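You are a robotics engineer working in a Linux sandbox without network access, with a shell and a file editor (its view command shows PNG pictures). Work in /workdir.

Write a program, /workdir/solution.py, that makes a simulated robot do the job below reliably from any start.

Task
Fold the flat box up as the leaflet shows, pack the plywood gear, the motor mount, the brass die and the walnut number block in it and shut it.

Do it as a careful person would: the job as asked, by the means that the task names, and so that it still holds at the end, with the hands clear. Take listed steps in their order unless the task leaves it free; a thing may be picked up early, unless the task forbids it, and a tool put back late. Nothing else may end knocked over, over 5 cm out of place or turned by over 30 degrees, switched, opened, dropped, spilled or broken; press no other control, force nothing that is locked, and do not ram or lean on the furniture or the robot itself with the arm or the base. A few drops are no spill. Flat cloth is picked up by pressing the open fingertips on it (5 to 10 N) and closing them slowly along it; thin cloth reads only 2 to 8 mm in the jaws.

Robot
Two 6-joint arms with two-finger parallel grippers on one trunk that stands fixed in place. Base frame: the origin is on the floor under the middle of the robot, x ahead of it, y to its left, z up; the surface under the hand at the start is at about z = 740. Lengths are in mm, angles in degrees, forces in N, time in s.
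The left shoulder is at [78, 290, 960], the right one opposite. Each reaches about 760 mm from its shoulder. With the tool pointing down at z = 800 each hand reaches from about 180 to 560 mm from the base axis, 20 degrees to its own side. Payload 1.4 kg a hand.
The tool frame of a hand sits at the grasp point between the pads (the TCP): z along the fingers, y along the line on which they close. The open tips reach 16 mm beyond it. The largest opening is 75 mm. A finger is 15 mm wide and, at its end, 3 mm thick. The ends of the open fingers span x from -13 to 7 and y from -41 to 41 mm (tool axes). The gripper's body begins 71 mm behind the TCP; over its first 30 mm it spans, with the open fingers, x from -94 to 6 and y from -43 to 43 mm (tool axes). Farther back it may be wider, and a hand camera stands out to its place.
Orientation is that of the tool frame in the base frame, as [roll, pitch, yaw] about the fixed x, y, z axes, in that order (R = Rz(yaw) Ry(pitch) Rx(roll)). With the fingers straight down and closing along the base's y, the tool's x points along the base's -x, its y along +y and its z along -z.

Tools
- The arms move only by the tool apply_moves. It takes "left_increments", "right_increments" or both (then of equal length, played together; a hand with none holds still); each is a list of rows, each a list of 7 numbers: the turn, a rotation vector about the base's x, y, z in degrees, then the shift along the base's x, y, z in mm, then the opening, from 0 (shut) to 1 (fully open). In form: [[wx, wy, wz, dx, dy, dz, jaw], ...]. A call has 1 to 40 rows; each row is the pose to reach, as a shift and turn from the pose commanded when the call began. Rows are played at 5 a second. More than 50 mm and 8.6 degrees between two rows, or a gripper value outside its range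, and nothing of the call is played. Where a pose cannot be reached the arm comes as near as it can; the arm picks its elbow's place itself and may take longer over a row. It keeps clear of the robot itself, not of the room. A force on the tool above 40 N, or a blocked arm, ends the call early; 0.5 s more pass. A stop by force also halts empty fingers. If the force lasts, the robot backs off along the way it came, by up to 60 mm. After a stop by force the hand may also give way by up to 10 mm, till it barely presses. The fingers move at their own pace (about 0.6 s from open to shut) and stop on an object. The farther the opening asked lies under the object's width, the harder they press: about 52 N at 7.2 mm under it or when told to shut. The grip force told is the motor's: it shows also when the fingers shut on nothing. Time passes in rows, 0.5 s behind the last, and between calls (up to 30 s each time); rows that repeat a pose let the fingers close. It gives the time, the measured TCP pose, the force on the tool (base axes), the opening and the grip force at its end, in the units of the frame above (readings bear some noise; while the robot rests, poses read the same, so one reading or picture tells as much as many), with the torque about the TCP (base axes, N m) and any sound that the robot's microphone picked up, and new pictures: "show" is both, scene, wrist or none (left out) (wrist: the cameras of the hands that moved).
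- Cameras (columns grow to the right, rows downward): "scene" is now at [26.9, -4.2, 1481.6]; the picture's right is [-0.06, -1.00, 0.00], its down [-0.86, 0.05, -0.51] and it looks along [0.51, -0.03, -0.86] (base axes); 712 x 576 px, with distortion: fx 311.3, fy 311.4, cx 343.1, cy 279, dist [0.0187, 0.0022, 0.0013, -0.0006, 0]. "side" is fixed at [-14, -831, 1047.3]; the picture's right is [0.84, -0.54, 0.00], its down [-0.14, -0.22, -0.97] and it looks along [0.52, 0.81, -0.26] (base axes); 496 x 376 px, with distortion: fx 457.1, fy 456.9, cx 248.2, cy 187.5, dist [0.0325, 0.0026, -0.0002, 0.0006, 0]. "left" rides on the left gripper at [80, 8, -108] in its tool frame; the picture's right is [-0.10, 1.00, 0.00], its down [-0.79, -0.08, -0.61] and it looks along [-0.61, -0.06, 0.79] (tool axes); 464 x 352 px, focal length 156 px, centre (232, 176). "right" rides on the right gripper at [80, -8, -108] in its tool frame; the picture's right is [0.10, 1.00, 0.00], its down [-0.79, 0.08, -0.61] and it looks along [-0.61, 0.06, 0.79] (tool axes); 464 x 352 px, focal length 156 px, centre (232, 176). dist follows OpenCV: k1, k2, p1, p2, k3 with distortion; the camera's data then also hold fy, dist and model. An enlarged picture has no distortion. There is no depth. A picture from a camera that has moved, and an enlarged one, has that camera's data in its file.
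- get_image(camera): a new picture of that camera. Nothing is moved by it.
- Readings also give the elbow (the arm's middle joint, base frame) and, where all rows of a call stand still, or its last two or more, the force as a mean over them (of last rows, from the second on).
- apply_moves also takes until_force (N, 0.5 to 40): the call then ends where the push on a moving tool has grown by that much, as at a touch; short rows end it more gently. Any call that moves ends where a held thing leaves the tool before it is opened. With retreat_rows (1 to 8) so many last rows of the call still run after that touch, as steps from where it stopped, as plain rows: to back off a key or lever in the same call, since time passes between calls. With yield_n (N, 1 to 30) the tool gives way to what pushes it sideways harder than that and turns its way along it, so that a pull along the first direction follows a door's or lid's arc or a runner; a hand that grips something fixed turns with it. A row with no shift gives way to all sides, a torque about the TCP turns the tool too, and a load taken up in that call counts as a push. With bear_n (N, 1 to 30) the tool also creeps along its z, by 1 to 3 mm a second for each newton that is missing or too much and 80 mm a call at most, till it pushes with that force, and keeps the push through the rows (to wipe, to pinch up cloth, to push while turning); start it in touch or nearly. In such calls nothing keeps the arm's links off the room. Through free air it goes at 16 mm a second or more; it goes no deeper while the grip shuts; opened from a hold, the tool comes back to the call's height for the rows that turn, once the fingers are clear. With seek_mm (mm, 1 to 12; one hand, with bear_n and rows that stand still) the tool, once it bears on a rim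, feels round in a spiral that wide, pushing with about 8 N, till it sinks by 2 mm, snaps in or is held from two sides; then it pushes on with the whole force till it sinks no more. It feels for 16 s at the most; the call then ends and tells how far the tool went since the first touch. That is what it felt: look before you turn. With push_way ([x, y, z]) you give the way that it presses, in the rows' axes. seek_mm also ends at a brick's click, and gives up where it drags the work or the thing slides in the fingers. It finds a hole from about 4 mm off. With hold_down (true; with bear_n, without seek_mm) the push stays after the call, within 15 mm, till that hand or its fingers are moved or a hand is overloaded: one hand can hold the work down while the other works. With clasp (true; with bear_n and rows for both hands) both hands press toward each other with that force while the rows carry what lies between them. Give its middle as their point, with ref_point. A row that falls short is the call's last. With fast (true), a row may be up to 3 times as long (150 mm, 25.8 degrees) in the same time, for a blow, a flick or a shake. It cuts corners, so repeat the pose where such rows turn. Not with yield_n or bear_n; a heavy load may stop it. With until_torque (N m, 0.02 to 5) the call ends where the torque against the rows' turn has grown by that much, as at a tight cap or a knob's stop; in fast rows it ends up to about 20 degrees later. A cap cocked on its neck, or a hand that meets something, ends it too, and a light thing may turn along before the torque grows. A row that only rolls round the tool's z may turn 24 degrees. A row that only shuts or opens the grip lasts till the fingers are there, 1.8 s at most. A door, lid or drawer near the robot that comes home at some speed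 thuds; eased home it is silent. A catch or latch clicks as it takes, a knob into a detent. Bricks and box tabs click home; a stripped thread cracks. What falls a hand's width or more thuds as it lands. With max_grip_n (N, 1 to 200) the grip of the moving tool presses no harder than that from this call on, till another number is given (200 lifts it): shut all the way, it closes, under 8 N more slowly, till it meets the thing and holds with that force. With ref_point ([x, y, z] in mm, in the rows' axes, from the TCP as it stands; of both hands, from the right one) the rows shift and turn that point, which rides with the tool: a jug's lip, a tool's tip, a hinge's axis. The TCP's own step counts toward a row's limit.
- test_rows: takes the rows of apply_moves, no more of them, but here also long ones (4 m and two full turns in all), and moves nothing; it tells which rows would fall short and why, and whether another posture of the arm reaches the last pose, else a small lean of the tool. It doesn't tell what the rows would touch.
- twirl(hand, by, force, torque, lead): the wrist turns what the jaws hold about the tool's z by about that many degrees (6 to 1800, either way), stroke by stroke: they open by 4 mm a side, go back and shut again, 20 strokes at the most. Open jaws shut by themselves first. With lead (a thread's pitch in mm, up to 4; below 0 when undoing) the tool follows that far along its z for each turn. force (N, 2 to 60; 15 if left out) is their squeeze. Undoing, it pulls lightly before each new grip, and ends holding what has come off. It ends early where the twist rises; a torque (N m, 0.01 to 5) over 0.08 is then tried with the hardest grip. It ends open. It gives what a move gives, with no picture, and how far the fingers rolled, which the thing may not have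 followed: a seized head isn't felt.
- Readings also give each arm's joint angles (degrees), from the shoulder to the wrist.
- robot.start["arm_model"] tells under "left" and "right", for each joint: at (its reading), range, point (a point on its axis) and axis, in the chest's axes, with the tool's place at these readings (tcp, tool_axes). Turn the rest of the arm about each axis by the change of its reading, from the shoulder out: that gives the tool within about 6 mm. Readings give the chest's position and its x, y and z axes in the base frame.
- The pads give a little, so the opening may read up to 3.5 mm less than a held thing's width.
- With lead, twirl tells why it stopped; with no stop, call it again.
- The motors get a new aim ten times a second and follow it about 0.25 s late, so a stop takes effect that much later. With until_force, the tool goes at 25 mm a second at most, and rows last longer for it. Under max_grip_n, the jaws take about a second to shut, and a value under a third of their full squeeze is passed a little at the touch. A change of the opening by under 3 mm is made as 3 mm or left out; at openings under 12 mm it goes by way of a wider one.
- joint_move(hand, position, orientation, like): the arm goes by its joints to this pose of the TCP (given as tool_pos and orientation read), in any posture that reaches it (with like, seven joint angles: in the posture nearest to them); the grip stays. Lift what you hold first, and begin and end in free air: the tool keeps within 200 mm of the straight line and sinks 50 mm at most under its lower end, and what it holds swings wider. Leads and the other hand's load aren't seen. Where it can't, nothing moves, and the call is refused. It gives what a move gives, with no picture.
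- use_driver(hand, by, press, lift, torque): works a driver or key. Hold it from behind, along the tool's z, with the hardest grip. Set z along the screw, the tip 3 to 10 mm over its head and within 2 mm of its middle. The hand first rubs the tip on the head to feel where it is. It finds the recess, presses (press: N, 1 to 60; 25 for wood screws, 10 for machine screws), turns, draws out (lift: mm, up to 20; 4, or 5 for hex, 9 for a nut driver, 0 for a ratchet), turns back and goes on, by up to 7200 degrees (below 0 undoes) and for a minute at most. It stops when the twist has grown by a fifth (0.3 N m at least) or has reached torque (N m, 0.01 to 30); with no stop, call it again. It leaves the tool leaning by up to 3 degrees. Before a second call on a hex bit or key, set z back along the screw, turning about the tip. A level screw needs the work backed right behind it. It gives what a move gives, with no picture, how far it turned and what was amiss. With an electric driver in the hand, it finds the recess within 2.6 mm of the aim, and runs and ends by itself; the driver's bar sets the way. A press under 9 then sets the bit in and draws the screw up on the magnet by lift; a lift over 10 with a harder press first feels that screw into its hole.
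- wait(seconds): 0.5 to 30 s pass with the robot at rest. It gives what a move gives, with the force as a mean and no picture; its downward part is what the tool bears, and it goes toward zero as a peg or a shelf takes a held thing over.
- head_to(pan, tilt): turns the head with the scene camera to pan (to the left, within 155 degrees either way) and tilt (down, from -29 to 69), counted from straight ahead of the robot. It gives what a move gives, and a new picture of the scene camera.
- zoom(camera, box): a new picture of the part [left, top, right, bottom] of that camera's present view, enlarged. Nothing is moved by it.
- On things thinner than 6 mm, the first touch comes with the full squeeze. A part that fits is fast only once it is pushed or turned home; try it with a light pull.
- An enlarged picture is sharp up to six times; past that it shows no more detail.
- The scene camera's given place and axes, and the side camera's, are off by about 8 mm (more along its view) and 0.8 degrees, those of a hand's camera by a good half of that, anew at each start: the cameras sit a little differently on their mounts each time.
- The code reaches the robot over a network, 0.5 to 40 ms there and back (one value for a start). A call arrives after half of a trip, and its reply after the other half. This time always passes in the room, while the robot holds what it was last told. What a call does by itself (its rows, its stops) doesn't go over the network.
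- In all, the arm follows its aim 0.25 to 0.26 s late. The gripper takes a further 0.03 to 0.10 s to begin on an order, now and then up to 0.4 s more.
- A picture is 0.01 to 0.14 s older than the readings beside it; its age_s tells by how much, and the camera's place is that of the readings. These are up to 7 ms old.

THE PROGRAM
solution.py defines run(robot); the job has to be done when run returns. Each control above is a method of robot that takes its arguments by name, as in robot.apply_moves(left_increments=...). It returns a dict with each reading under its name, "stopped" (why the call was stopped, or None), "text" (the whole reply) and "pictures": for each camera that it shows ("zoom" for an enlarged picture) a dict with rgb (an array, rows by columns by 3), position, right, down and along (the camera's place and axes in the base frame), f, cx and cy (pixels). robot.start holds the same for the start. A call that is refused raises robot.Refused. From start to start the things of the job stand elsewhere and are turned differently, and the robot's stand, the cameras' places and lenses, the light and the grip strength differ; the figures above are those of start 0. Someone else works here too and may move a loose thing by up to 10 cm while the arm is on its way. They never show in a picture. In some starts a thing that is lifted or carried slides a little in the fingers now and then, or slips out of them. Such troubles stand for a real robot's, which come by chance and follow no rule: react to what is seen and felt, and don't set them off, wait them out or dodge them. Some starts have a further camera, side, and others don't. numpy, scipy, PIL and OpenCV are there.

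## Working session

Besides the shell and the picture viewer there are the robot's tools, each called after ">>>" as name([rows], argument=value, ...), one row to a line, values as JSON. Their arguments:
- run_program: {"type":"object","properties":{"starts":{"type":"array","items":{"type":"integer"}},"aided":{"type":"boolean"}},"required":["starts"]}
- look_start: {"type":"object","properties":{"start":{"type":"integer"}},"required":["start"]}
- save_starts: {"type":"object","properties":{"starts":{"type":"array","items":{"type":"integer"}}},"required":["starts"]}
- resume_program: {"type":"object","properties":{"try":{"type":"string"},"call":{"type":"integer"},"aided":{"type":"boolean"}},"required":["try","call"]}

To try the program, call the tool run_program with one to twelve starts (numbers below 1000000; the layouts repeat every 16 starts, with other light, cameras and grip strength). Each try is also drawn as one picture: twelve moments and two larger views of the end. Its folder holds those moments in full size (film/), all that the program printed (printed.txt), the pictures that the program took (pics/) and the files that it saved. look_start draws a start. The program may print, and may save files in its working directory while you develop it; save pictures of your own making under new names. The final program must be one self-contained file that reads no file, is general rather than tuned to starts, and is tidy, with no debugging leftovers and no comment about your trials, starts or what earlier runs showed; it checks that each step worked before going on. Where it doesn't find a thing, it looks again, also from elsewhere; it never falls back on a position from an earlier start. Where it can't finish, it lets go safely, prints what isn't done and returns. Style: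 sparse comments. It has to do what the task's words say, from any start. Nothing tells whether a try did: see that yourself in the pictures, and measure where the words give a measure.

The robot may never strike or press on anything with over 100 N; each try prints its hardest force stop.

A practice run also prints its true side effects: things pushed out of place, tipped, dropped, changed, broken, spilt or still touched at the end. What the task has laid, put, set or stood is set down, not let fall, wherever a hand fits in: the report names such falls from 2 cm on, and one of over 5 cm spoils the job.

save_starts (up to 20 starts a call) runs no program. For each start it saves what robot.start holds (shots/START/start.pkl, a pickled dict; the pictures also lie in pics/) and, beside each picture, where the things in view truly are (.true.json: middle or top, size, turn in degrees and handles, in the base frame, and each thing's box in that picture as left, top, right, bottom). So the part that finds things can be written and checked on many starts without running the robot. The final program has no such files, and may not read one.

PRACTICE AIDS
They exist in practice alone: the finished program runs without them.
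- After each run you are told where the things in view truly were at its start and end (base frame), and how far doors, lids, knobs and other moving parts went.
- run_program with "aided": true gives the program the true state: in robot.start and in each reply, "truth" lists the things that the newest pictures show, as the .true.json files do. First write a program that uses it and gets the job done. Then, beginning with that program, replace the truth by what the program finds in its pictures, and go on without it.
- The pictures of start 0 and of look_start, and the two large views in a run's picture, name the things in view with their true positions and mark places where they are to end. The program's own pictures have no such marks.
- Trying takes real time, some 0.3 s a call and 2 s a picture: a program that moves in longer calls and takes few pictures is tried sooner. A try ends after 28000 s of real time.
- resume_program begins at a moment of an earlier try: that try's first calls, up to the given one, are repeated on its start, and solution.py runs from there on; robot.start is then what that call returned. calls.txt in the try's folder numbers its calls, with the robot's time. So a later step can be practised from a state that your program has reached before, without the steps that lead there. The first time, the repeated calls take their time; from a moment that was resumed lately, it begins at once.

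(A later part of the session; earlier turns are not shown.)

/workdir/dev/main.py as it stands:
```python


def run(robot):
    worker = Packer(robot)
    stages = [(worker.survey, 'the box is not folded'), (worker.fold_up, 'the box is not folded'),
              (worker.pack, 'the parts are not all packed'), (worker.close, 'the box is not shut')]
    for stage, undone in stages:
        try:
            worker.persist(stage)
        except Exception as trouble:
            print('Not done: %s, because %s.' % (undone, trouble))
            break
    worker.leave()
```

```bash
cd /workdir/dev; wc -l $(cat modules.txt | tr ' ' '\n' | sed 's/$/.py/') main.py; cat fold.py
```

```text
   102 kin.py
   134 shape.py
    96 model.py
   207 vision.py
   128 survey.py
   124 belief.py
   199 motion.py
   280 plan.py
   265 watch.py
   267 strokes.py
   255 fold.py
   332 pack.py
    13 main.py
  2402 total


LATCHED = {'top': (78, 2), 'inner': (101, 2), **dict.fromkeys(('front',) + SIDES + FRONT_EARS, (89.5, 2))}
HALF_LATCHED = {'front': (88, 20), 'top': (76, 25), 'inner': (98, 25)}
UNROLLED = {'front': (45, 20), 'top': (25, 25), 'inner': (45, 25), **dict.fromkeys(SIDES, (83, 4))}


def is_latched(angles):
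    return angles['front'] > 75 and angles['top'] + angles['inner'] > 150


def is_shut(angles):
    return angles['back'] > 85 and angles['back'] + angles['lid'] > 176


def next_steps(angles, tries):
    """What may be done next, in the leaflet's order. A fold that has been tried often may stand a little less upright."""
    def short(kind, names, least, free=1):
        return [(kind, name) for name in names if angles[name] < least - 2.5 * max(tries[kind, name] - free, 0)]

    def raising(names, least):
        return short('prise', names, 30, 3) + [step for step in short('bend', names, least) if not short('prise', step[1:], 30, 3)]

    if not is_latched(angles):
        lip = angles['front'] * 1.9 + angles['top'] + angles['inner'] * 0.9
        folded = max(angles[name] for name in FRONT_EARS) > 30
        free = [side for side in SIDES if all(angles[name] < 30 for name in FRONT_EARS + BACK_EARS if PANELS[name][0] == side)]
        return (raising(free, 79) or [('prise', 'top')] * bool(lip < (14 if folded else 17.5) - max(tries['prise', 'top'] - 2, 0))
                or short('straighten', SIDES, 74) or short('sweep', BACK_EARS + FRONT_EARS, 78)
                or short('straighten', SIDES, 81) or [('roll', 'front')])
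    if angles['back'] < 27:
        flat = angles['back'] + angles['lid'] < 11
        return (flat and (raising(['flap'], 60) or raising(WINGS, 80)) or short('sweep', BACK_EARS, 79)
                or [('lift' if flat else 'sweep', 'back')])
    return []


def outcome(step, angles):
    """The angles to expect after a step, and how far off they may be."""
    kind, name = step
    if step == ('prise', 'top'):
        return {'front': (angles['front'], 2.5), 'top': (angles['top'] + 3, 7), 'inner': (angles['inner'] + 4, 7)}
    if kind == 'prise':
        return {name: (angles[name] + 12, 10)}
    if name in SIDES + WINGS + ('flap',):
        return {name: (83, 8)}
    if 'ear' in name:
        return {name: (87, 10), PANELS[name][0]: (angles[PANELS[name][0]], 5)}
    return {('roll', 'front'): LATCHED,
            ('lift', 'back'): {'back': (18, 7), 'lid': (1, 4.5), 'flap': (angles['flap'], 8)},
            ('sweep', 'back'): {'back': (38, 10), 'lid': (angles['lid'], 5)},
            ('shut', 'lid'): {'back': (90, 16), 'lid': (91, 22)}}[step]


def strokes_for(step, angles):
    """The strokes that do a step, for one hand or both; the later ones are second best."""
    kind, name = step
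    if kind == 'prise':
        return ([prise_stroke(angles, name, most)] for most in (46, 40, 34))
    if kind == 'bend':
        lesser = overbend_stroke if angles[name] > 54 else bend_stroke
        return ([make(angles, name, most)] for make, most in ((bend_stroke, 52), (bend_stroke, 49), (lesser, 32), (lesser, 24)))
    if kind == 'straighten':
        return [[carry_stroke(angles, name, 1)]]
    if kind == 'lift':
        return (lift_strokes(angles, roll) for roll in (35, 27, 20))
    if 'ear' in name:
        return [ear_strokes(angles, name)]
    return [{'roll': roll_strokes, 'sweep': back_strokes, 'shut': lid_strokes}[kind](angles)]


def coming_steps(angles, tries):
    """The steps that are left, each with its strokes, if all goes well."""
    steps, angles = [], dict(angles)
    while not is_shut(angles):
        step = (next_steps(angles, tries) or [('shut', 'lid')])[0]
        steps.append((step, list(strokes_for(step, angles))))
        angles.update({name: angle for name, (angle, _) in outcome(step, angles).items()})
        if step[0] == 'prise':
            angles[step[1]] = 20 if step[1] == 'top' else 35
    return steps


class Folder(Watcher):
    def __init__(self, robot):
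        super().__init__(robot)
        self.tries = Counter()

    def with_presses(self, ways, press, box):
        """Those ways of rolling whose pinch leaves room for the other hand to press on the wall."""
        presses, kept = self.room.ways(press, box, sorted({OTHER[way.side] for way in ways}), 120), []
        for way in ways:
            if others := [p for p in presses if p.side != way.side]:
                gaps = arms_gap(np.array([p.balls[-1] for p in others])[:, None], way.balls[-3:]).min(1)
                lean = np.abs(deflection(others[0].side, np.array([p.q[-1] for p in others]), -25 * UP)).max(1)
                merits = (gaps > 16) * (30 + np.minimum(gaps, 30) / 2 + np.array([p.score for p in others]) / 2 - np.maximum(lean - 9, 0))
                way.score, way.press = way.score + merits.max() - 45, others[merits.argmax()]
                kept += [way] * bool(merits.max())
        return sorted(kept, key=lambda way: -way.score)

    def plan(self, choices, box):
        """The best ways for any of these strokes with the box at this pose, and their score; or None."""
        best = None
        for rank, strokes in enumerate(choices):
            ways = self.room.ways(strokes[0], box)
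            if len(strokes) > 2:
                ways = self.with_presses(ways, strokes[2], box)
            found = ways and (self.room.pair(ways, strokes[1], box) if strokes[1:] else (ways[0].score, ways[0]))
            if found and (not best or found[0] - 4 * rank > best[0]):
                best = found[0] - 4 * rank, *found[1:]
            if best and best[0] > 8 - 4 * rank:
                break
        return best

    def arrive(self, way, alone=True):
        """Brings a hand to a way's first pose and gives the way's poses as the box is seen from there."""
        if alone:
            self.make_room(way)
        planned = self.belief.panels()
        self.go(way, alone=alone)
        lost = not self.look(way.side) and self.in_sight
        shift = rim_points(self.belief.panels(), PANELS)[0] - rim_points(planned, PANELS)[0]
        if lost or np.linalg.norm(shift, axis=-1).max() > 16:
            raise Mishap('the box is not as it was')
        return self.belief.box() @ way.T

    def pin(self, way, holder):
        self.follow(holder.side, self.arrive(holder)[:4], 0, holder.pushes[:4])
        return self.arrive(way, False)

    def unpin(self, holder):
        T = self.arms[holder.side].aimed()
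        self.follow(holder.side, [T, hover(T, FLOOR_Z + 90)], 0)

    def prise(self, way):
        side, T, opening, pushes = way.side, self.arrive(way), way.opening, way.pushes
        self.follow(side, T[:6], opening[:6], pushes[:6], max_grip_n=200)
        self.play({side: T[6:-5]}, {side: (opening[6] - 14) / 75}, {side: pushes[6:-5]}, max_grip_n=16)
        self.follow(side, T[-5:], opening[-5:], pushes[-5:], max_grip_n=200)

    def bend(self, way):
        T = self.arrive(way)
        self.follow(way.side, T[:-4], way.opening[:-4], way.pushes[:-4], max_grip_n=200)
        self.robot.wait(seconds=8)
        self.follow(way.side, T[-4:], way.opening[-4:], way.pushes[-4:])

    def straighten(self, way):
        """A wall that has been pushed outward stays leaning; a pinch sets it upright again."""
        self.follow(way.side, self.arrive(way), way.opening, max_grip_n=200)

    def sweep(self, way, holder, seconds=5, mm=14):
        T = self.pin(way, holder)
        self.follow(way.side, T[:-3], way.opening[:-3], mm=mm, max_grip_n=200)
        self.robot.wait(seconds=seconds)
        self.follow(way.side, T[-3:], way.opening[-3:], mm=mm)
        self.unpin(holder)

    def lift(self, way, holder):
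        self.sweep(way, holder, 2, 20)

    def roll(self, way, holder):
        side, arm, T = way.side, self.arms[way.side], self.pin(way, holder)
        self.follow(side, T[:3], 0, max_grip_n=200)
        self.clicks *= self.belief['front'] > 75
        try:
            for i in range(3, len(T) - 2):
                if way.opening[i] and not way.opening[i - 1]:
                    self.disturb({name: (angle, 9) for name, angle in rolled(88, self.belief['top'] + self.belief['inner']).items()}, 6)
                    self.fit(self.picture(side), (16, 8, 4, 3))
                    T = self.belief.box() @ way.T
                pressing = i >= len(T) - 7
                if self.force(side, T[i], way.opening[i], 18, 6, 3, not pressing) > (16 if pressing else 25):
                    raise Mishap('the front wall does not roll over')
            arm.load[:] = 0
            for opening in (14, 9.8):  # the jaws leave out small changes, and a tight pinch keeps the tabs from their slots
                self.follow(side, [T[-3]] * 3, opening)
            if self.clicks < 2:
                self.unpin(holder)
                self.disturb({name: (angle, 3) for name, angle in rolled(90, 178).items()}, 6)
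                self.press_home(way.press)
        finally:
            arm.load[:] = 0
            self.follow(side, [lifted(arm.tool(), 3 * UP)] * 5, 75 * (arm.jaw > 0))
        self.follow(side, T[-1])
        self.unpin(holder)

    def press_home(self, way):
        arm = self.arms[way.side]
        self.go(way, alone=False)
        self.look(way.side)
        T = self.belief.box() @ way.T
        self.follow(way.side, T[[1, 1]], 0)
        arm.most_lean = 15
        for push in (10, 17, 21, 24, 26, 27):
            if self.clicks < 2 and arm.tool()[2, 3] > T[1, 2, 3] - 22:
                self.follow(way.side, T[[1, 1, 1]], 0, -push * UP)
        arm.most_lean = Arm.most_lean
        self.follow(way.side, T[[1, 1]], 0, -5 * UP)

    def shut(self, way, holder):
        side, T = way.side, self.pin(way, holder)
        H = self.belief.box() @ holder.T
        self.follow(side, T[:10], 0)
        self.force(side, T[10], 0, 8, 2.5)
        self.follow(holder.side, H[10:14], 0, mm=8)
        self.force(holder.side, H[13], 0, 8, 2.5)
        for i in (14, 15, 16):
            self.play({side: [blend(T[i - 1], T[i], 0.5), T[i]], holder.side: [blend(H[i - 1], H[i], 0.5), H[i]]})
            self.arms[side].insist(T[i], 10)
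        self.arms[holder.side].load[:] = 0
        self.follow(holder.side, H[17:19], 0)
        self.force(side, T[18], 0, 14, 3)
        self.follow(side, [T[19]] * 3, 0, -8 * UP)
        self.robot.wait(seconds=8)
        self.arms[side].load[:] = 0
        self.follow(side, T[19:], 0)

    def carry(self, way, goal):
        side, T = way.side, self.arrive(way)
        self.follow(side, T[[0, 1, 2, 2, 2]], way.opening[[0, 1, 2, 2, 2]], way.pushes[[0, 1, 1, 2, 2]], max_grip_n=200)
        path = np.array([T[2]] + [B @ way.T[2] for B in line(self.belief.box(), goal, 12, 3) + [goal]])
        ahead = np.diff(path[:, :3, 3], axis=0)
        friction = -0.3 * way.pushes[2, 2] * ahead / np.maximum(np.linalg.norm(ahead, axis=1), 2)[:, None]
        self.play({side: path[1:]}, pushes={side: way.pushes[2] + friction})
        reached = self.arms[side].tool() @ inv(way.T[2])
        self.belief.put_box((*reached[:2, 3], np.degrees(np.arctan2(reached[1, 0], reached[0, 0]))), 6, 3)
        self.follow(side, self.belief.box() @ way.T[[7, 7, 8]], way.opening[7])

    def attempt(self, action, changes, way, *more):
        """Does something to the box and looks what has come of it."""
        try:
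            action(way, *more)
        except Mishap:
            self.withdraw()
            changes = {name: ((angle + self.belief[name]) / 2, spread + abs(angle - self.belief[name]) / 3)
                       for name, (angle, spread) in changes.items()}
        if action == self.roll:
            changes = LATCHED if self.clicks > 1 else HALF_LATCHED if self.clicks else UNROLLED
        self.disturb(changes)
        self.measure(way.side)

    def take(self, steps):
        """Does one of these steps, if the hands can get at it where the box lies; awkwardly only once moving the box has been tried."""
        self.check_things()
        for step in sorted(steps, key=lambda step: step[0] != 'bend'):
            if self.tries[step] >= 8 + 4 * (step[0] == 'prise'):
                raise Trouble('the %s does not come right' % step[1].replace('_', ' ').strip('+-'))
            self.room.doubt = max(self.tries[step] - 2 * (step[0] == 'prise'), 0)
            found = self.plan(strokes_for(step, self.belief.angles()), self.belief.box())
            self.room.doubt = 0
            if found and (found[0] / (len(found) - 1) > -2 or self.tries['relocate', steps[0]]):
                self.tries[step] += 1
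                self.attempt(getattr(self, step[0]), outcome(step, self.belief.angles()), *found[1:])
                return True
        return False
```

```bash
cd /workdir/dev; python3 lg.py 077_start32 | tail -40; echo ------; python3 lg.py 077_start43 | tail -40; cat e5.py
```

```text
 locT
46 t105 surveyed 367 -73 70 e-1 8 1.6 | s+ 3/0 leaflet 435 -331 4018 586 247 5018 566 60 6018 691 35 7018 732 156 8018 16 -635
47 t105 s46 prise wing- R 14 14 m52 g0 s+ 1/-0 w- 12/13
55 t129 s54 prise wing- R 14 14 m61 g0 w- 27/32!
64 t145 s63 prise wing- R 14 14 m70 g0 w- 43/43
73 t161 s72 bend wing- R 12 12 held {'w+': 0, 'w-': 143} [0.0, 2.3] [36, 33] m78 g0 w- 85/85 over 158 14.901770113124655
80 t185 s72 R 15 15 held {'w+': 0, 'w-': 154} [0.0, 20.8] [36, 0] m85 g0 w- 92/92 over 168 14.935091688760673
87 t207 s72 R 15 15 held {'w+': 1, 'w-': 164} [0.0, 13.0] [36, 0] m92 g0 w- 99/98
95 t231 no way for [ prise wing+ ] 
------
 locT
46 t116 surveyed 458 -156 59 e3 8 0.4 | leaflet 651 -178 4018 315 106 5018 352 291 6018 490 292 7018 581 244
47 t116 s46 prise wing- R 16 16 m53 g1 w- 12/12
58 t154 s57 prise wing- R 16 16 m63 g1 w- 32/32
68 t174 s67 bend wing- R 14 14 held {'w+': 0, 'w-': 136} [0.0, 2.8] [45, 59] m73 g0 w- 80/80 over 158 16.0
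75 t201 s67 R 16 16 held {'w+': 0, 'w-': 153} [0.0, 20.4] [45, 0] m80 g2 w- 93/92 over 168 16.0
86 t232 s67 R 16 16 held {'w+': 0, 'w-': 164} [0.0, 13.2] [45, 0] m91 g1 w- 103/98!
96 t264 s95 prise wing+ R 13 13 >> 99 stop r 8 (R hand): 40 N MISHAP stop r 8 (R hand): 40 N ['prise'] m101 g1 w- 100/98
107 t283 s106 prise wing+ R 13 13 m112 g1 w+ 15/15
117 t307 s116 prise wing+ R 12 12 m122 g1 w+ 29/29
127 t333 s126 prise wing+ R 14 14 m133 g0 w+ 41/40
136 t352 s135 bend wing+ R 16 8 held {'w+': 122, 'w-': 98} [0.0, 2.0] [45, 59] m142 g0 w+ 72/71 over 158 15.727146595014265
144 t376 s135 R 16 16 held {'w+': 144, 'w-': 98} [0.0, 21.0] [46, 1] m149 g0 w+ 87/86 over 168 15.844336196242178
151 t399 s135 R 16 16 held {'w+': 158, 'w-': 98} [0.0, 13.7] [45, 0] m156 g0 w+ 94/94 
def run(robot):
    w = Logged(Spy(robot))
    w.wanted = ()
    w.survey()
    wait = w.robot._r.wait
    def peek(seconds):
        r = wait(seconds=seconds)
        w.robot.get_image(camera='scene')
        log('      held', {brief(n): round(w.robot.angles().get(n, -99)) for n in WINGS}, [round(r[s + '_gripper_width'], 1) for s in SIGN], [round(r[s + '_grip_force']) for s in SIGN])
        return r
    w.robot.wait = peek
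    for name in WINGS[::-1]:
        for k in range(8):
            a = w.belief[name]
            if a > 55 or not w.take([('prise' if a < 30 else 'bend', name)]):
                break
        for last in (158, 168):
            if w.belief[name] > 55:
                found = w.plan(([overbend_stroke(w.belief.angles(), name, most, last)] for most in (32, 24)), w.belief.box())
                log('over', last, found and found[0])
                if found:
                    w.steps = Counter(w.tries)
                    w.attempt(w.bend, {name: (88, 8)}, found[1])
```

```bash
cd /workdir/dev; cat strokes.py
```

```text
FLAP_LENGTH = {'side+': 50.5, 'side-': 50.5, 'wing+': 42.6, 'wing-': 42.6, 'flap': 42.3, 'top': 56.5}
FLAP_SPOTS = {name: np.linspace(middle - half, middle + half, 5) for name, middle, half in (
    ('side+', 0, 55), ('side-', 0, 55), ('wing+', -224, 26), ('wing-', 224, 26), ('flap', 0, 50), ('top', 0, 44), ('back', 0, 36))}
FLAP_SPOTS['front'] = vec(-56, -49, -42, 42, 49, 56)


def crease_frame(angles, name):
    """In the box's frame: x along the crease, y outward over the flat panel, z up from its parent."""
    return panel_poses(np.eye(4), angles)[PANELS[name][0]] @ CREASE_FRAMES[name]


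def sprung(angle):
    """Where a crease comes to rest after being bent that far."""
    return max(0.55 * (angle - 9), 0)


def rim(name, angle):
    return (rx(angle) @ vec(0, FLAP_LENGTH[name], -CARD / 2))[1:] - (0, CARD / 2)


def fork_stroke(angles, name, rows, changes, touched):
    """The jaws work across a crease. Rows: the inner fingertip's place and height, the hand's inward roll,
    the opening and the downward push."""
    inner, z, roll, opening, press = np.array(rows, float).T[:5]
    along, flip, pitch = np.array([(along, flip, pitch) for along in FLAP_SPOTS[name] for flip in (0, 180)
                                   for pitch in (-24, -12, 0, 12, 24)], float).T[..., None]
    R = turns(0, roll) @ turns(1, pitch) @ turns(2, flip) @ DOWN
    zero = np.zeros(R.shape[:2])
    pin = np.stack([along + zero, inner + zero, CARD / 2 + z + 2.5 * np.maximum(np.sin(np.radians(roll)), 0) + zero], -1)
    middle = np.stack([zero, opening / 2 + zero, 5.5 * np.abs(np.sin(np.radians(pitch))) + zero], -1)
    T = crease_frame(angles, name) @ tip_poses(R, pin + (turns(0, roll) @ middle[..., None])[..., 0])
    cost = np.abs(pitch[:, 0]) / 3 + np.abs(along[:, 0] - FLAP_SPOTS[name].mean()) / 40
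    return Stroke(T, opening, shapes_of(angles, changes), press, touched, cost)


def flap_stroke(angles, name, rows):
    """A fork stroke whose rows end with the flap's angle."""
    return fork_stroke(angles, name, rows, [{name: row[-1]} for row in rows], (name, PANELS[name][0], 'inner'))


def landing(pin, wide, roll, press, angle, high):
    return ([(pin, z, roll, wide, 0, angle) for z in (max(high + 20, 42), 7, 3, 0)]
            + [(pin, 0, roll, wide, press * k, angle) for k in (0.5, 1)])


def prise_stroke(angles, name, most=46):
    """One finger pins the card at the crease, the other grips the flap's edge, and the hand rolls it up."""
    start = angles[name]
    edge = rim(name, start)
    if name == 'top':
        angles = {**angles, 'front_ear+': 110, 'front_ear-': 110}  # they give way to the finger's back
    wide = min(edge[0] + 26, 75)
    rows = landing(edge[0] + (4 if name == 'top' else 8) - wide, wide, -3, 18, start, edge[1])
    for roll in np.r_[-3.2, -3.2, -1.5, -1.5, np.linspace(2, most, int(most / 6.5) + 1), [most] * 4]:
        rows.append((-10, 0, roll, edge[0] + 9, 18, start + 1.11 * (roll + 3.2)))
    rest = sprung(rows[-1][-1])
    loose = min(FLAP_LENGTH[name] + 28, 75)
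    rows += [(-10, 0, most, loose - 6, 14, rest), (-10, 0, most - 6, loose, 6, rest), (-11, 8, most - 12, loose, 0, rest),
             (-11, 26, most / 2, loose, 0, rest), (-11, rim(name, rest)[1] + 26, most / 3, loose, 0, rest)]
    return flap_stroke(angles, name, rows)


def bend_stroke(angles, name, most=34):
    """The jaws close on a raised flap and bend it inward as far as it goes."""
    start = angles[name]
    edge = rim(name, start)
    rows = landing(-20, edge[0] + 27, -3, 16, start, edge[1])
    for angle in np.linspace(start, 90 + most, 11):
        roll = np.interp(angle, (start + 15, 90 + most), (-3, most))
        rows.append((-18, 0, roll, (rx(-roll) @ vec(0, *(rim(name, angle) + (18, 0))))[1] - 2, 16, angle))
    rows += [(-11, 0, most, 9, 8, angle), (-3.5, 0, most, 0, 5, angle), (-3.5, 0, most, 0, 5, angle)]
    rows += [(-3.5, 0, most * 0.75, 22, 8, 105), (-5, 0, most * 0.4, 30, 6, 85), (-12, 8, 6, 34, 0, 85), (-15, 68, 6, 34, 0, 85)]
    return flap_stroke(angles, name, rows)


def overbend_stroke(angles, name, most, last=150):
    """Where the hand can't roll far: one finger pins the card well inside, and the other's tip presses a steep flap over."""
    start = angles[name]
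    edge = rim(name, start)
    pin = max(edge[0] - 68, -48)
    rows = landing(pin, 75, -2, 20, start, edge[1])
    for angle in np.linspace(start, last, 11):
        roll = np.interp(angle, (start, max(start + 20, 110)), (-2, most))
        to_edge = (rx(-roll) @ vec(0, *(rim(name, angle) - (pin, 0))))[1]
        to_face = (CARD - pin * np.sin(np.radians(angle))) / np.sin(np.radians(angle - roll))
        rows.append((pin, 0, roll, max(to_edge, to_face) - np.interp(angle, (110, 150), (2, 5)), 20, angle))
    rows += [rows[-1], (pin, 0, most * 0.75, 55, 10, 100), (pin, 0, most * 0.3, 72, 6, 85), (pin, 8, 4, 72, 0, 85), (pin, 68, 4, 72, 0, 85)]
    return flap_stroke(angles, name, rows)


def carry_stroke(angles, name, roll):
    """The jaws take a standing wall; the four middle rows ride with the box."""
    start, held = angles[name], 90 + roll
    y, z = 24 * np.cos(np.radians(held)), 24 * np.sin(np.radians(held))
    top = rim(name, start)[0]
    wide = abs(top - y) + 36
    apart = (min(y, top) - 18, wide)
    rows = [(apart[0], 74, roll, wide, 0, start), (apart[0], z - wide / 2 * np.sin(np.radians(roll)), roll, wide, 0, start)]
    rows += [(y, z, roll, 0, 0, held)] * 5
    return flap_stroke(angles, name, rows + rows[1::-1])


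def slide_stroke(angles, press=12):
    """The open fingertips press on the base and draw the box along; the four middle rows ride with it."""
    rng, count = np.random.default_rng(2), 600
    pitch, spots = rng.uniform(-35, 35, count), rng.uniform(-50, 50, (count, 2))
    R = turns(2, rng.uniform(0, 360, count)) @ turns(1, pitch) @ DOWN
    T = tip_poses(R, np.c_[spots, CARD / 2 + 5.5 * np.abs(np.sin(np.radians(pitch)))])
    T = np.stack([hover(T, 80), lifted(T, 6 * UP)] + [T] * 5 + [lifted(T, 6 * UP), hover(T, 80)], 1)
    return Stroke(T, 70, shapes_of(angles, [{}]), [0, 0] + [press] * 5 + [0, 0], ('base',), np.abs(pitch) / 8 + np.hypot(*spots.T) / 40)


def behind_wall(front, fold, distance):
    """A fingertip behind the rolled wall, this far along it from its foot, with the other finger backing the front wall.
    Gives that fingertip's place and height, the hand's roll, the opening, the front wall's angle and the fold."""
    slopes = front + vec(0, rolled(front, fold)['top'], fold)
    lengths = np.clip(distance - vec(0, 51, 58), 0, (51, 7, 99))
    slope = slopes[lengths > 0][-1]
    y, z = lengths @ turns(0, slopes)[:, 1:, 1] - np.interp(slope, (90, 130), (4, 1.4)) * rx(slope)[1:, 2]
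    across = 1.4 + 43 * np.cos(np.radians(front)) + np.interp(fold, (150, 180), (3, 0)) - y
    roll = np.clip(-np.degrees(np.arctan2(z - 43, across)), -50, 2) if distance > 51 else -50
    opening = max(across / np.cos(np.radians(roll)), min(z - 43, 35) / 0.77) * (distance > 51)
    return y, z - CARD / 2, roll, opening, front, fold


def roll_rows(front, fold):
    """The shut fingers get under the raised edge, lift it till the front wall stays off the table, and then raise that.
    One climbs over its top and folds the rest over the ears, with the front wall let back a little lest it jam between
    the sides. The jaws pinch the two walls, and they open wide to leave them."""
    edge, least = max(behind_wall(front, fold, 107)[0], 55), max(fold, 40)
    rows = [(edge + y, z, -50, 0, front, fold) for y, z in ((30, 75), (12, 22), (5, 3))]
    if front < 14:
        rows += [(y, z, -50, 0, max(front, angle), least) for y, z, angle in (
            (min(edge, 80), 3, 0), (65, 4, 2), (62, 16, 14), (56, 27, 26), (47, 38, 40), (58, 19, 18), (60, 4, 14))]
    rows += [(y, 3, -50, 0, max(front, 14), least) for y in (52, 43)]
    rows += [(*behind_wall(angle, least, 40)[:4], max(front, angle), least) for angle in (26, 42, 58, 74, 88)]
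    rows += [behind_wall(88, least, distance) for distance in (50, 60, 73, 86)]
    rows += [behind_wall(np.interp(angle, (60, 95, 125, 180), (88, 83, 83, 90)), angle, np.interp(angle, (130, 180), (90, 93)))
             for angle in (56, 72, 88, 104, 120, 135, 150, 165, 180) if angle > min(least, 140)]
    y, z, roll, opening = rows[-1][:4]
    return rows + [(y + (opening - 75) / 2, height, roll, 75, 90, 180) for height in (z + 3, 72)]


def roll_strokes(angles):
    """One hand rolls the wall while the other pins the base; that one then presses on the wall's top."""
    rows = roll_rows(angles['front'], angles['top'] + angles['inner'])
    changes = [rolled(*row[4:]) for row in rows]
    work = fork_stroke(angles, 'front', [(*row[:4], 0) for row in rows], changes, ROLL + FRONT_EARS)
    R = leanings(35, 2500, 3)[0]
    R = R[np.abs(R[:, 1, 1]) > 0.75]
    spots = np.c_[np.full(len(R), 77), np.resize((-68, -62, -54, 54, 62, 68), len(R)), 56 - lowest_tip(R)]
    T = tip_poses(R, spots)
    press = Stroke(np.stack([lifted(T, 25 * UP), T], 1), 0, shapes_of(angles, changes[-1:]), [0, 25], ROLL + FRONT_EARS,
                   15 * (1 + R[:, 2, 2]) + 25 * np.abs(R[:, 0, 2] - 0.2))
    return work, hold_stroke(work, (-50, -40), (-25, 40), press=20), press


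def lowest_tip(R):
    return (SHUT_FINGERS[:8] @ np.swapaxes(R, -1, -2))[..., 2].min(1)


def against(panel, name, spot, R, sign):
    """Poses of the shut fingers as they touch a panel with their tips over a spot, pushing along its normal
    times sign; and where on the panel they touch."""
    local = np.swapaxes(panel[..., :3, :3], -1, -2) @ R
    points = SHUT_FINGERS @ np.swapaxes(local, -1, -2)
    low, high = PANEL_BOUNDS[name]
    flat = points[..., :2] + spot[..., None, :]
    depth = np.where(((flat > low[:2] - 1) & (flat < high[:2] + 1)).all(-1), sign * points[..., 2], -9)
    share = np.exp(depth - depth.max(-1, keepdims=True))
    tip = np.concatenate([np.broadcast_to(spot, depth.shape[:-1] + (2,)), -sign * (depth.max(-1, keepdims=True) + CARD / 2)], -1)
    return panel @ tip_poses(local, tip), (flat * share[..., None]).sum(-2) / share.sum(-1)[..., None]


def sweep_stroke(angles, name, spots, changes, back, badness, follow=(0,), tilt=50, away=None):
    """The shut fingers push a panel from behind through these changes of the angles, and leave it as it springs back."""
    shapes = shapes_of(angles, [changes[0]] * 2 + changes + [back] * 3)
    panel, rng = shapes[name], np.random.default_rng(1)
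    R = leanings(tilt, 1000)[0]
    spot, share = np.array(spots, float)[rng.integers(len(spots), size=len(R))], rng.choice(follow, len(R))
    turned = np.cumsum([vec(0, 0, 0)] + [rotvec(b[:3, :3] @ a[:3, :3].T) for a, b in zip(panel, panel[1:])], 0)
    turned -= turned[2:-3].mean(0)
    along = Rotation.from_rotvec(np.radians(share[:, None, None] * turned).reshape(-1, 3)).as_matrix()
    T, touch = against(panel, name, spot[:, None], along.reshape(len(R), -1, 3, 3) @ R[:, None], 1)
    for i, off in ((0, 8), (1, 8), (-2, 6), (-1, 6)):
        T[:, i] = lifted(T[:, i], -off * panel[i, :3, 2])
    T[:, [0, -1]] = lifted(T[:, [0, -1]], away) if away else hover(T[:, [0, -1]], 90)
    cost = badness(touch[:, 2:-3]) + 6 * (1 + R[:, 2, 2])
    return Stroke(T[cost < 20], 0, shapes, 0, (name,), cost[cost < 20])


def hold_stroke(work, low, high, name='base', press=18):
    """The shut fingers pin a panel that lies on the table, clear of the box all through the work."""
    panel = work.shapes[name][0]
    R = leanings(45, 900, 2)[0]
    T = against(panel, name, np.random.default_rng(3).uniform(low, high, (len(R), 2)), R, -1)[0]
    picks = np.linspace(0, len(work.opening) - 4, 4).astype(int)
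    T = np.stack([hover(T, 90), lifted(T, 6 * UP)] + [T] * len(picks), 1)
    shapes = {key: states[np.r_[0, 0, picks]] for key, states in work.shapes.items()}
    return Stroke(T, 0, shapes, [0, 0, 0] + [press] * (len(picks) - 1), (name,), 10 * (1 + R[:, 2, 2]))


def ear_strokes(angles, name, most=155):
    """An ear is pushed low and far from its crease, or its side wall gives way first."""
    e, s = (1 if 'front' in name else -1), (1 if name[-1] == '+' else -1)
    spots = [(e * u, s * v) for u in (120, 126) for v in (98, 106, 114)]
    steps = np.linspace(angles[name], most, int((most - angles[name]) / 14) + 2)
    wall = PANELS[name][0]
    upright = np.interp(steps, (0, 70), (angles[wall], min(angles[wall] + 7, 91)))

    def badness(touch):
        lever, height = np.abs(touch[..., 0]) - 78.5, np.abs(touch[..., 1]) - 86.5
        lean = ((0.45 * steps + 5) * np.cos(np.radians(steps)) * height / lever).max(1)
        return np.maximum(lean - 8, 0) ** 2 / 8 + np.maximum(38 - lever.min(1), 0) / 2

    work = sweep_stroke(angles, name, spots, [{name: a, wall: b} for a, b in zip(steps, upright)], {name: sprung(most) + 3}, badness, (0, 0.25, 0.5), 40)
    return work, hold_stroke(work, (-65, -65), (65, 65))


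def lift_strokes(angles, last_roll):
    """The jaws take the lid's flap and draw the back wall up by it, far enough for a finger to get underneath."""
    start, most, rows, changes = angles['back'] + angles['lid'], 58 + 0.6 * angles['back'], [], []
    rest = sprung(most) + 6
    for slope, opening, away in [(start, 34, 60), (start, 34, 0), (start, 0, 0), (start, 0, 0)] + [
            (a, 0, 0) for a in (*np.linspace(start, most, 5)[1:], most, rest)] + [(rest, 34, 0), (rest, 34, 45)]:
        roll = np.interp(slope, (start, most), (start + angles['flap'] - 90, last_roll))
        changes.append({'back': 0.9 * slope, 'lid': 0.1 * slope, 'flap': 90 + roll - slope})
        tip = 51.2 * rx(0.9 * slope)[1:, 1] + 153 * rx(slope)[1:, 1] + rx(roll)[1:, 1:] @ (-opening / 2, 14 + away)
        rows.append((*tip, roll, opening, 0))
    work = fork_stroke(angles, 'back', rows, changes, ('lid', 'flap'))
    return work, hold_stroke(work, (-55, -45), (-10, 45))


def back_strokes(angles):
    changes = [{'back': back, 'lid': lid} for back, lid in np.linspace((angles['back'], angles['lid']), (91, max(angles['lid'], 14)), 7)]
    work = sweep_stroke(angles, 'lid', [(-266, v) for v in (-25, 0, 25)], changes, {'back': 48, 'lid': angles['lid']},
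                        lambda touch: np.zeros(len(touch)), (0, 0.25, 0.5), 55, (-40, 0, 0))
    return work, hold_stroke(work, (-15, -45), (35, 45))


def lid_strokes(angles):
    """One hand sweeps the lid over. The other holds the box by its front wall and then tucks the flap in."""
    back, lid, flap = angles['back'], angles['lid'], angles['flap']
    rows = [(back + (91 - back) * k, lid + max(10 - lid, 0) * k, flap, np.interp(k, (0.6, 1), (135, 110)))
            for k in (0, 0, 0, 0.25, 0.5, 0.75, 1)]
    rows += [(91, max(a, lid), flap, 90) for a in (24, 38, 52)] + [(91, 64, flap, 90)] * 3
    rows += [(91, a, tuck, 90) for a, tuck in ((64, 110), (69, 110), (74, 110), (79, 104), (79, 95), (84, 90), (90, 90), (90, 90))]
    shapes = shapes_of(angles, [dict(zip(('back', 'lid', 'flap'), row)) for row in rows])
    R, rng = leanings(55, 1200)[0], np.random.default_rng(1)
    across = rng.uniform(-30, 30, (len(R), 1))
    spots = lambda u: np.stack(np.broadcast_arrays(u, across), -1)
    T, touch = against(shapes['lid'], 'lid', spots(-132.7 - np.array(rows)[:, 3]), R[:, None], 1)
    T[:, :2] = lifted(T[:, :2], -12 * shapes['lid'][0, :3, 2])
    T[:, 0], T[:, -1] = lifted(T[:, 0], (-35, 0, 10)), lifted(T[:, -1], 50 * UP)
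    cost = np.abs(touch[:, 7:, 0] + 222.7).max(1) / 2 + 6 * (1 + R[:, 2, 2]) + np.abs(across[:, 0]) / 15
    sweep = Stroke(T[cost < 12], 0, shapes, 0, ('lid', 'flap'), cost[cost < 12])
    T = tip_poses(R, np.c_[np.full(len(R), 78.5), across, 53 - lowest_tip(R)])[:, None].repeat(len(rows), 1)
    depth = np.array([28, 28, 28, 27, 16])
    T[:, 12:17], touch = against(shapes['flap'][12:17], 'flap', spots(-285.7 - depth), R[:, None], 1)
    T[:, 12] = lifted(T[:, 12], (12, 0, 0))
    for i, base, shift in ((0, 2, (10, 0, 45)), (1, 2, (0, 0, 6)), (11, 2, (22, 0, 14)), (17, 2, (12, 0, 16)), (np.s_[18:], [2], (45, 0, 45))):
        T[:, i] = lifted(T[:, base], shift)
    cost = np.abs(touch[..., 0] + 285.7 + depth).max(1) / 2 + 6 * (1 + R[:, 2, 2]) + np.abs(across[:, 0]) / 15
    press = np.where(np.abs(np.arange(len(rows)) - 6.5) < 4, 10, 0)
    return sweep, Stroke(T[cost < 12], 0, shapes, press, ('front', 'top', 'inner', 'flap'), cost[cost < 12])
```

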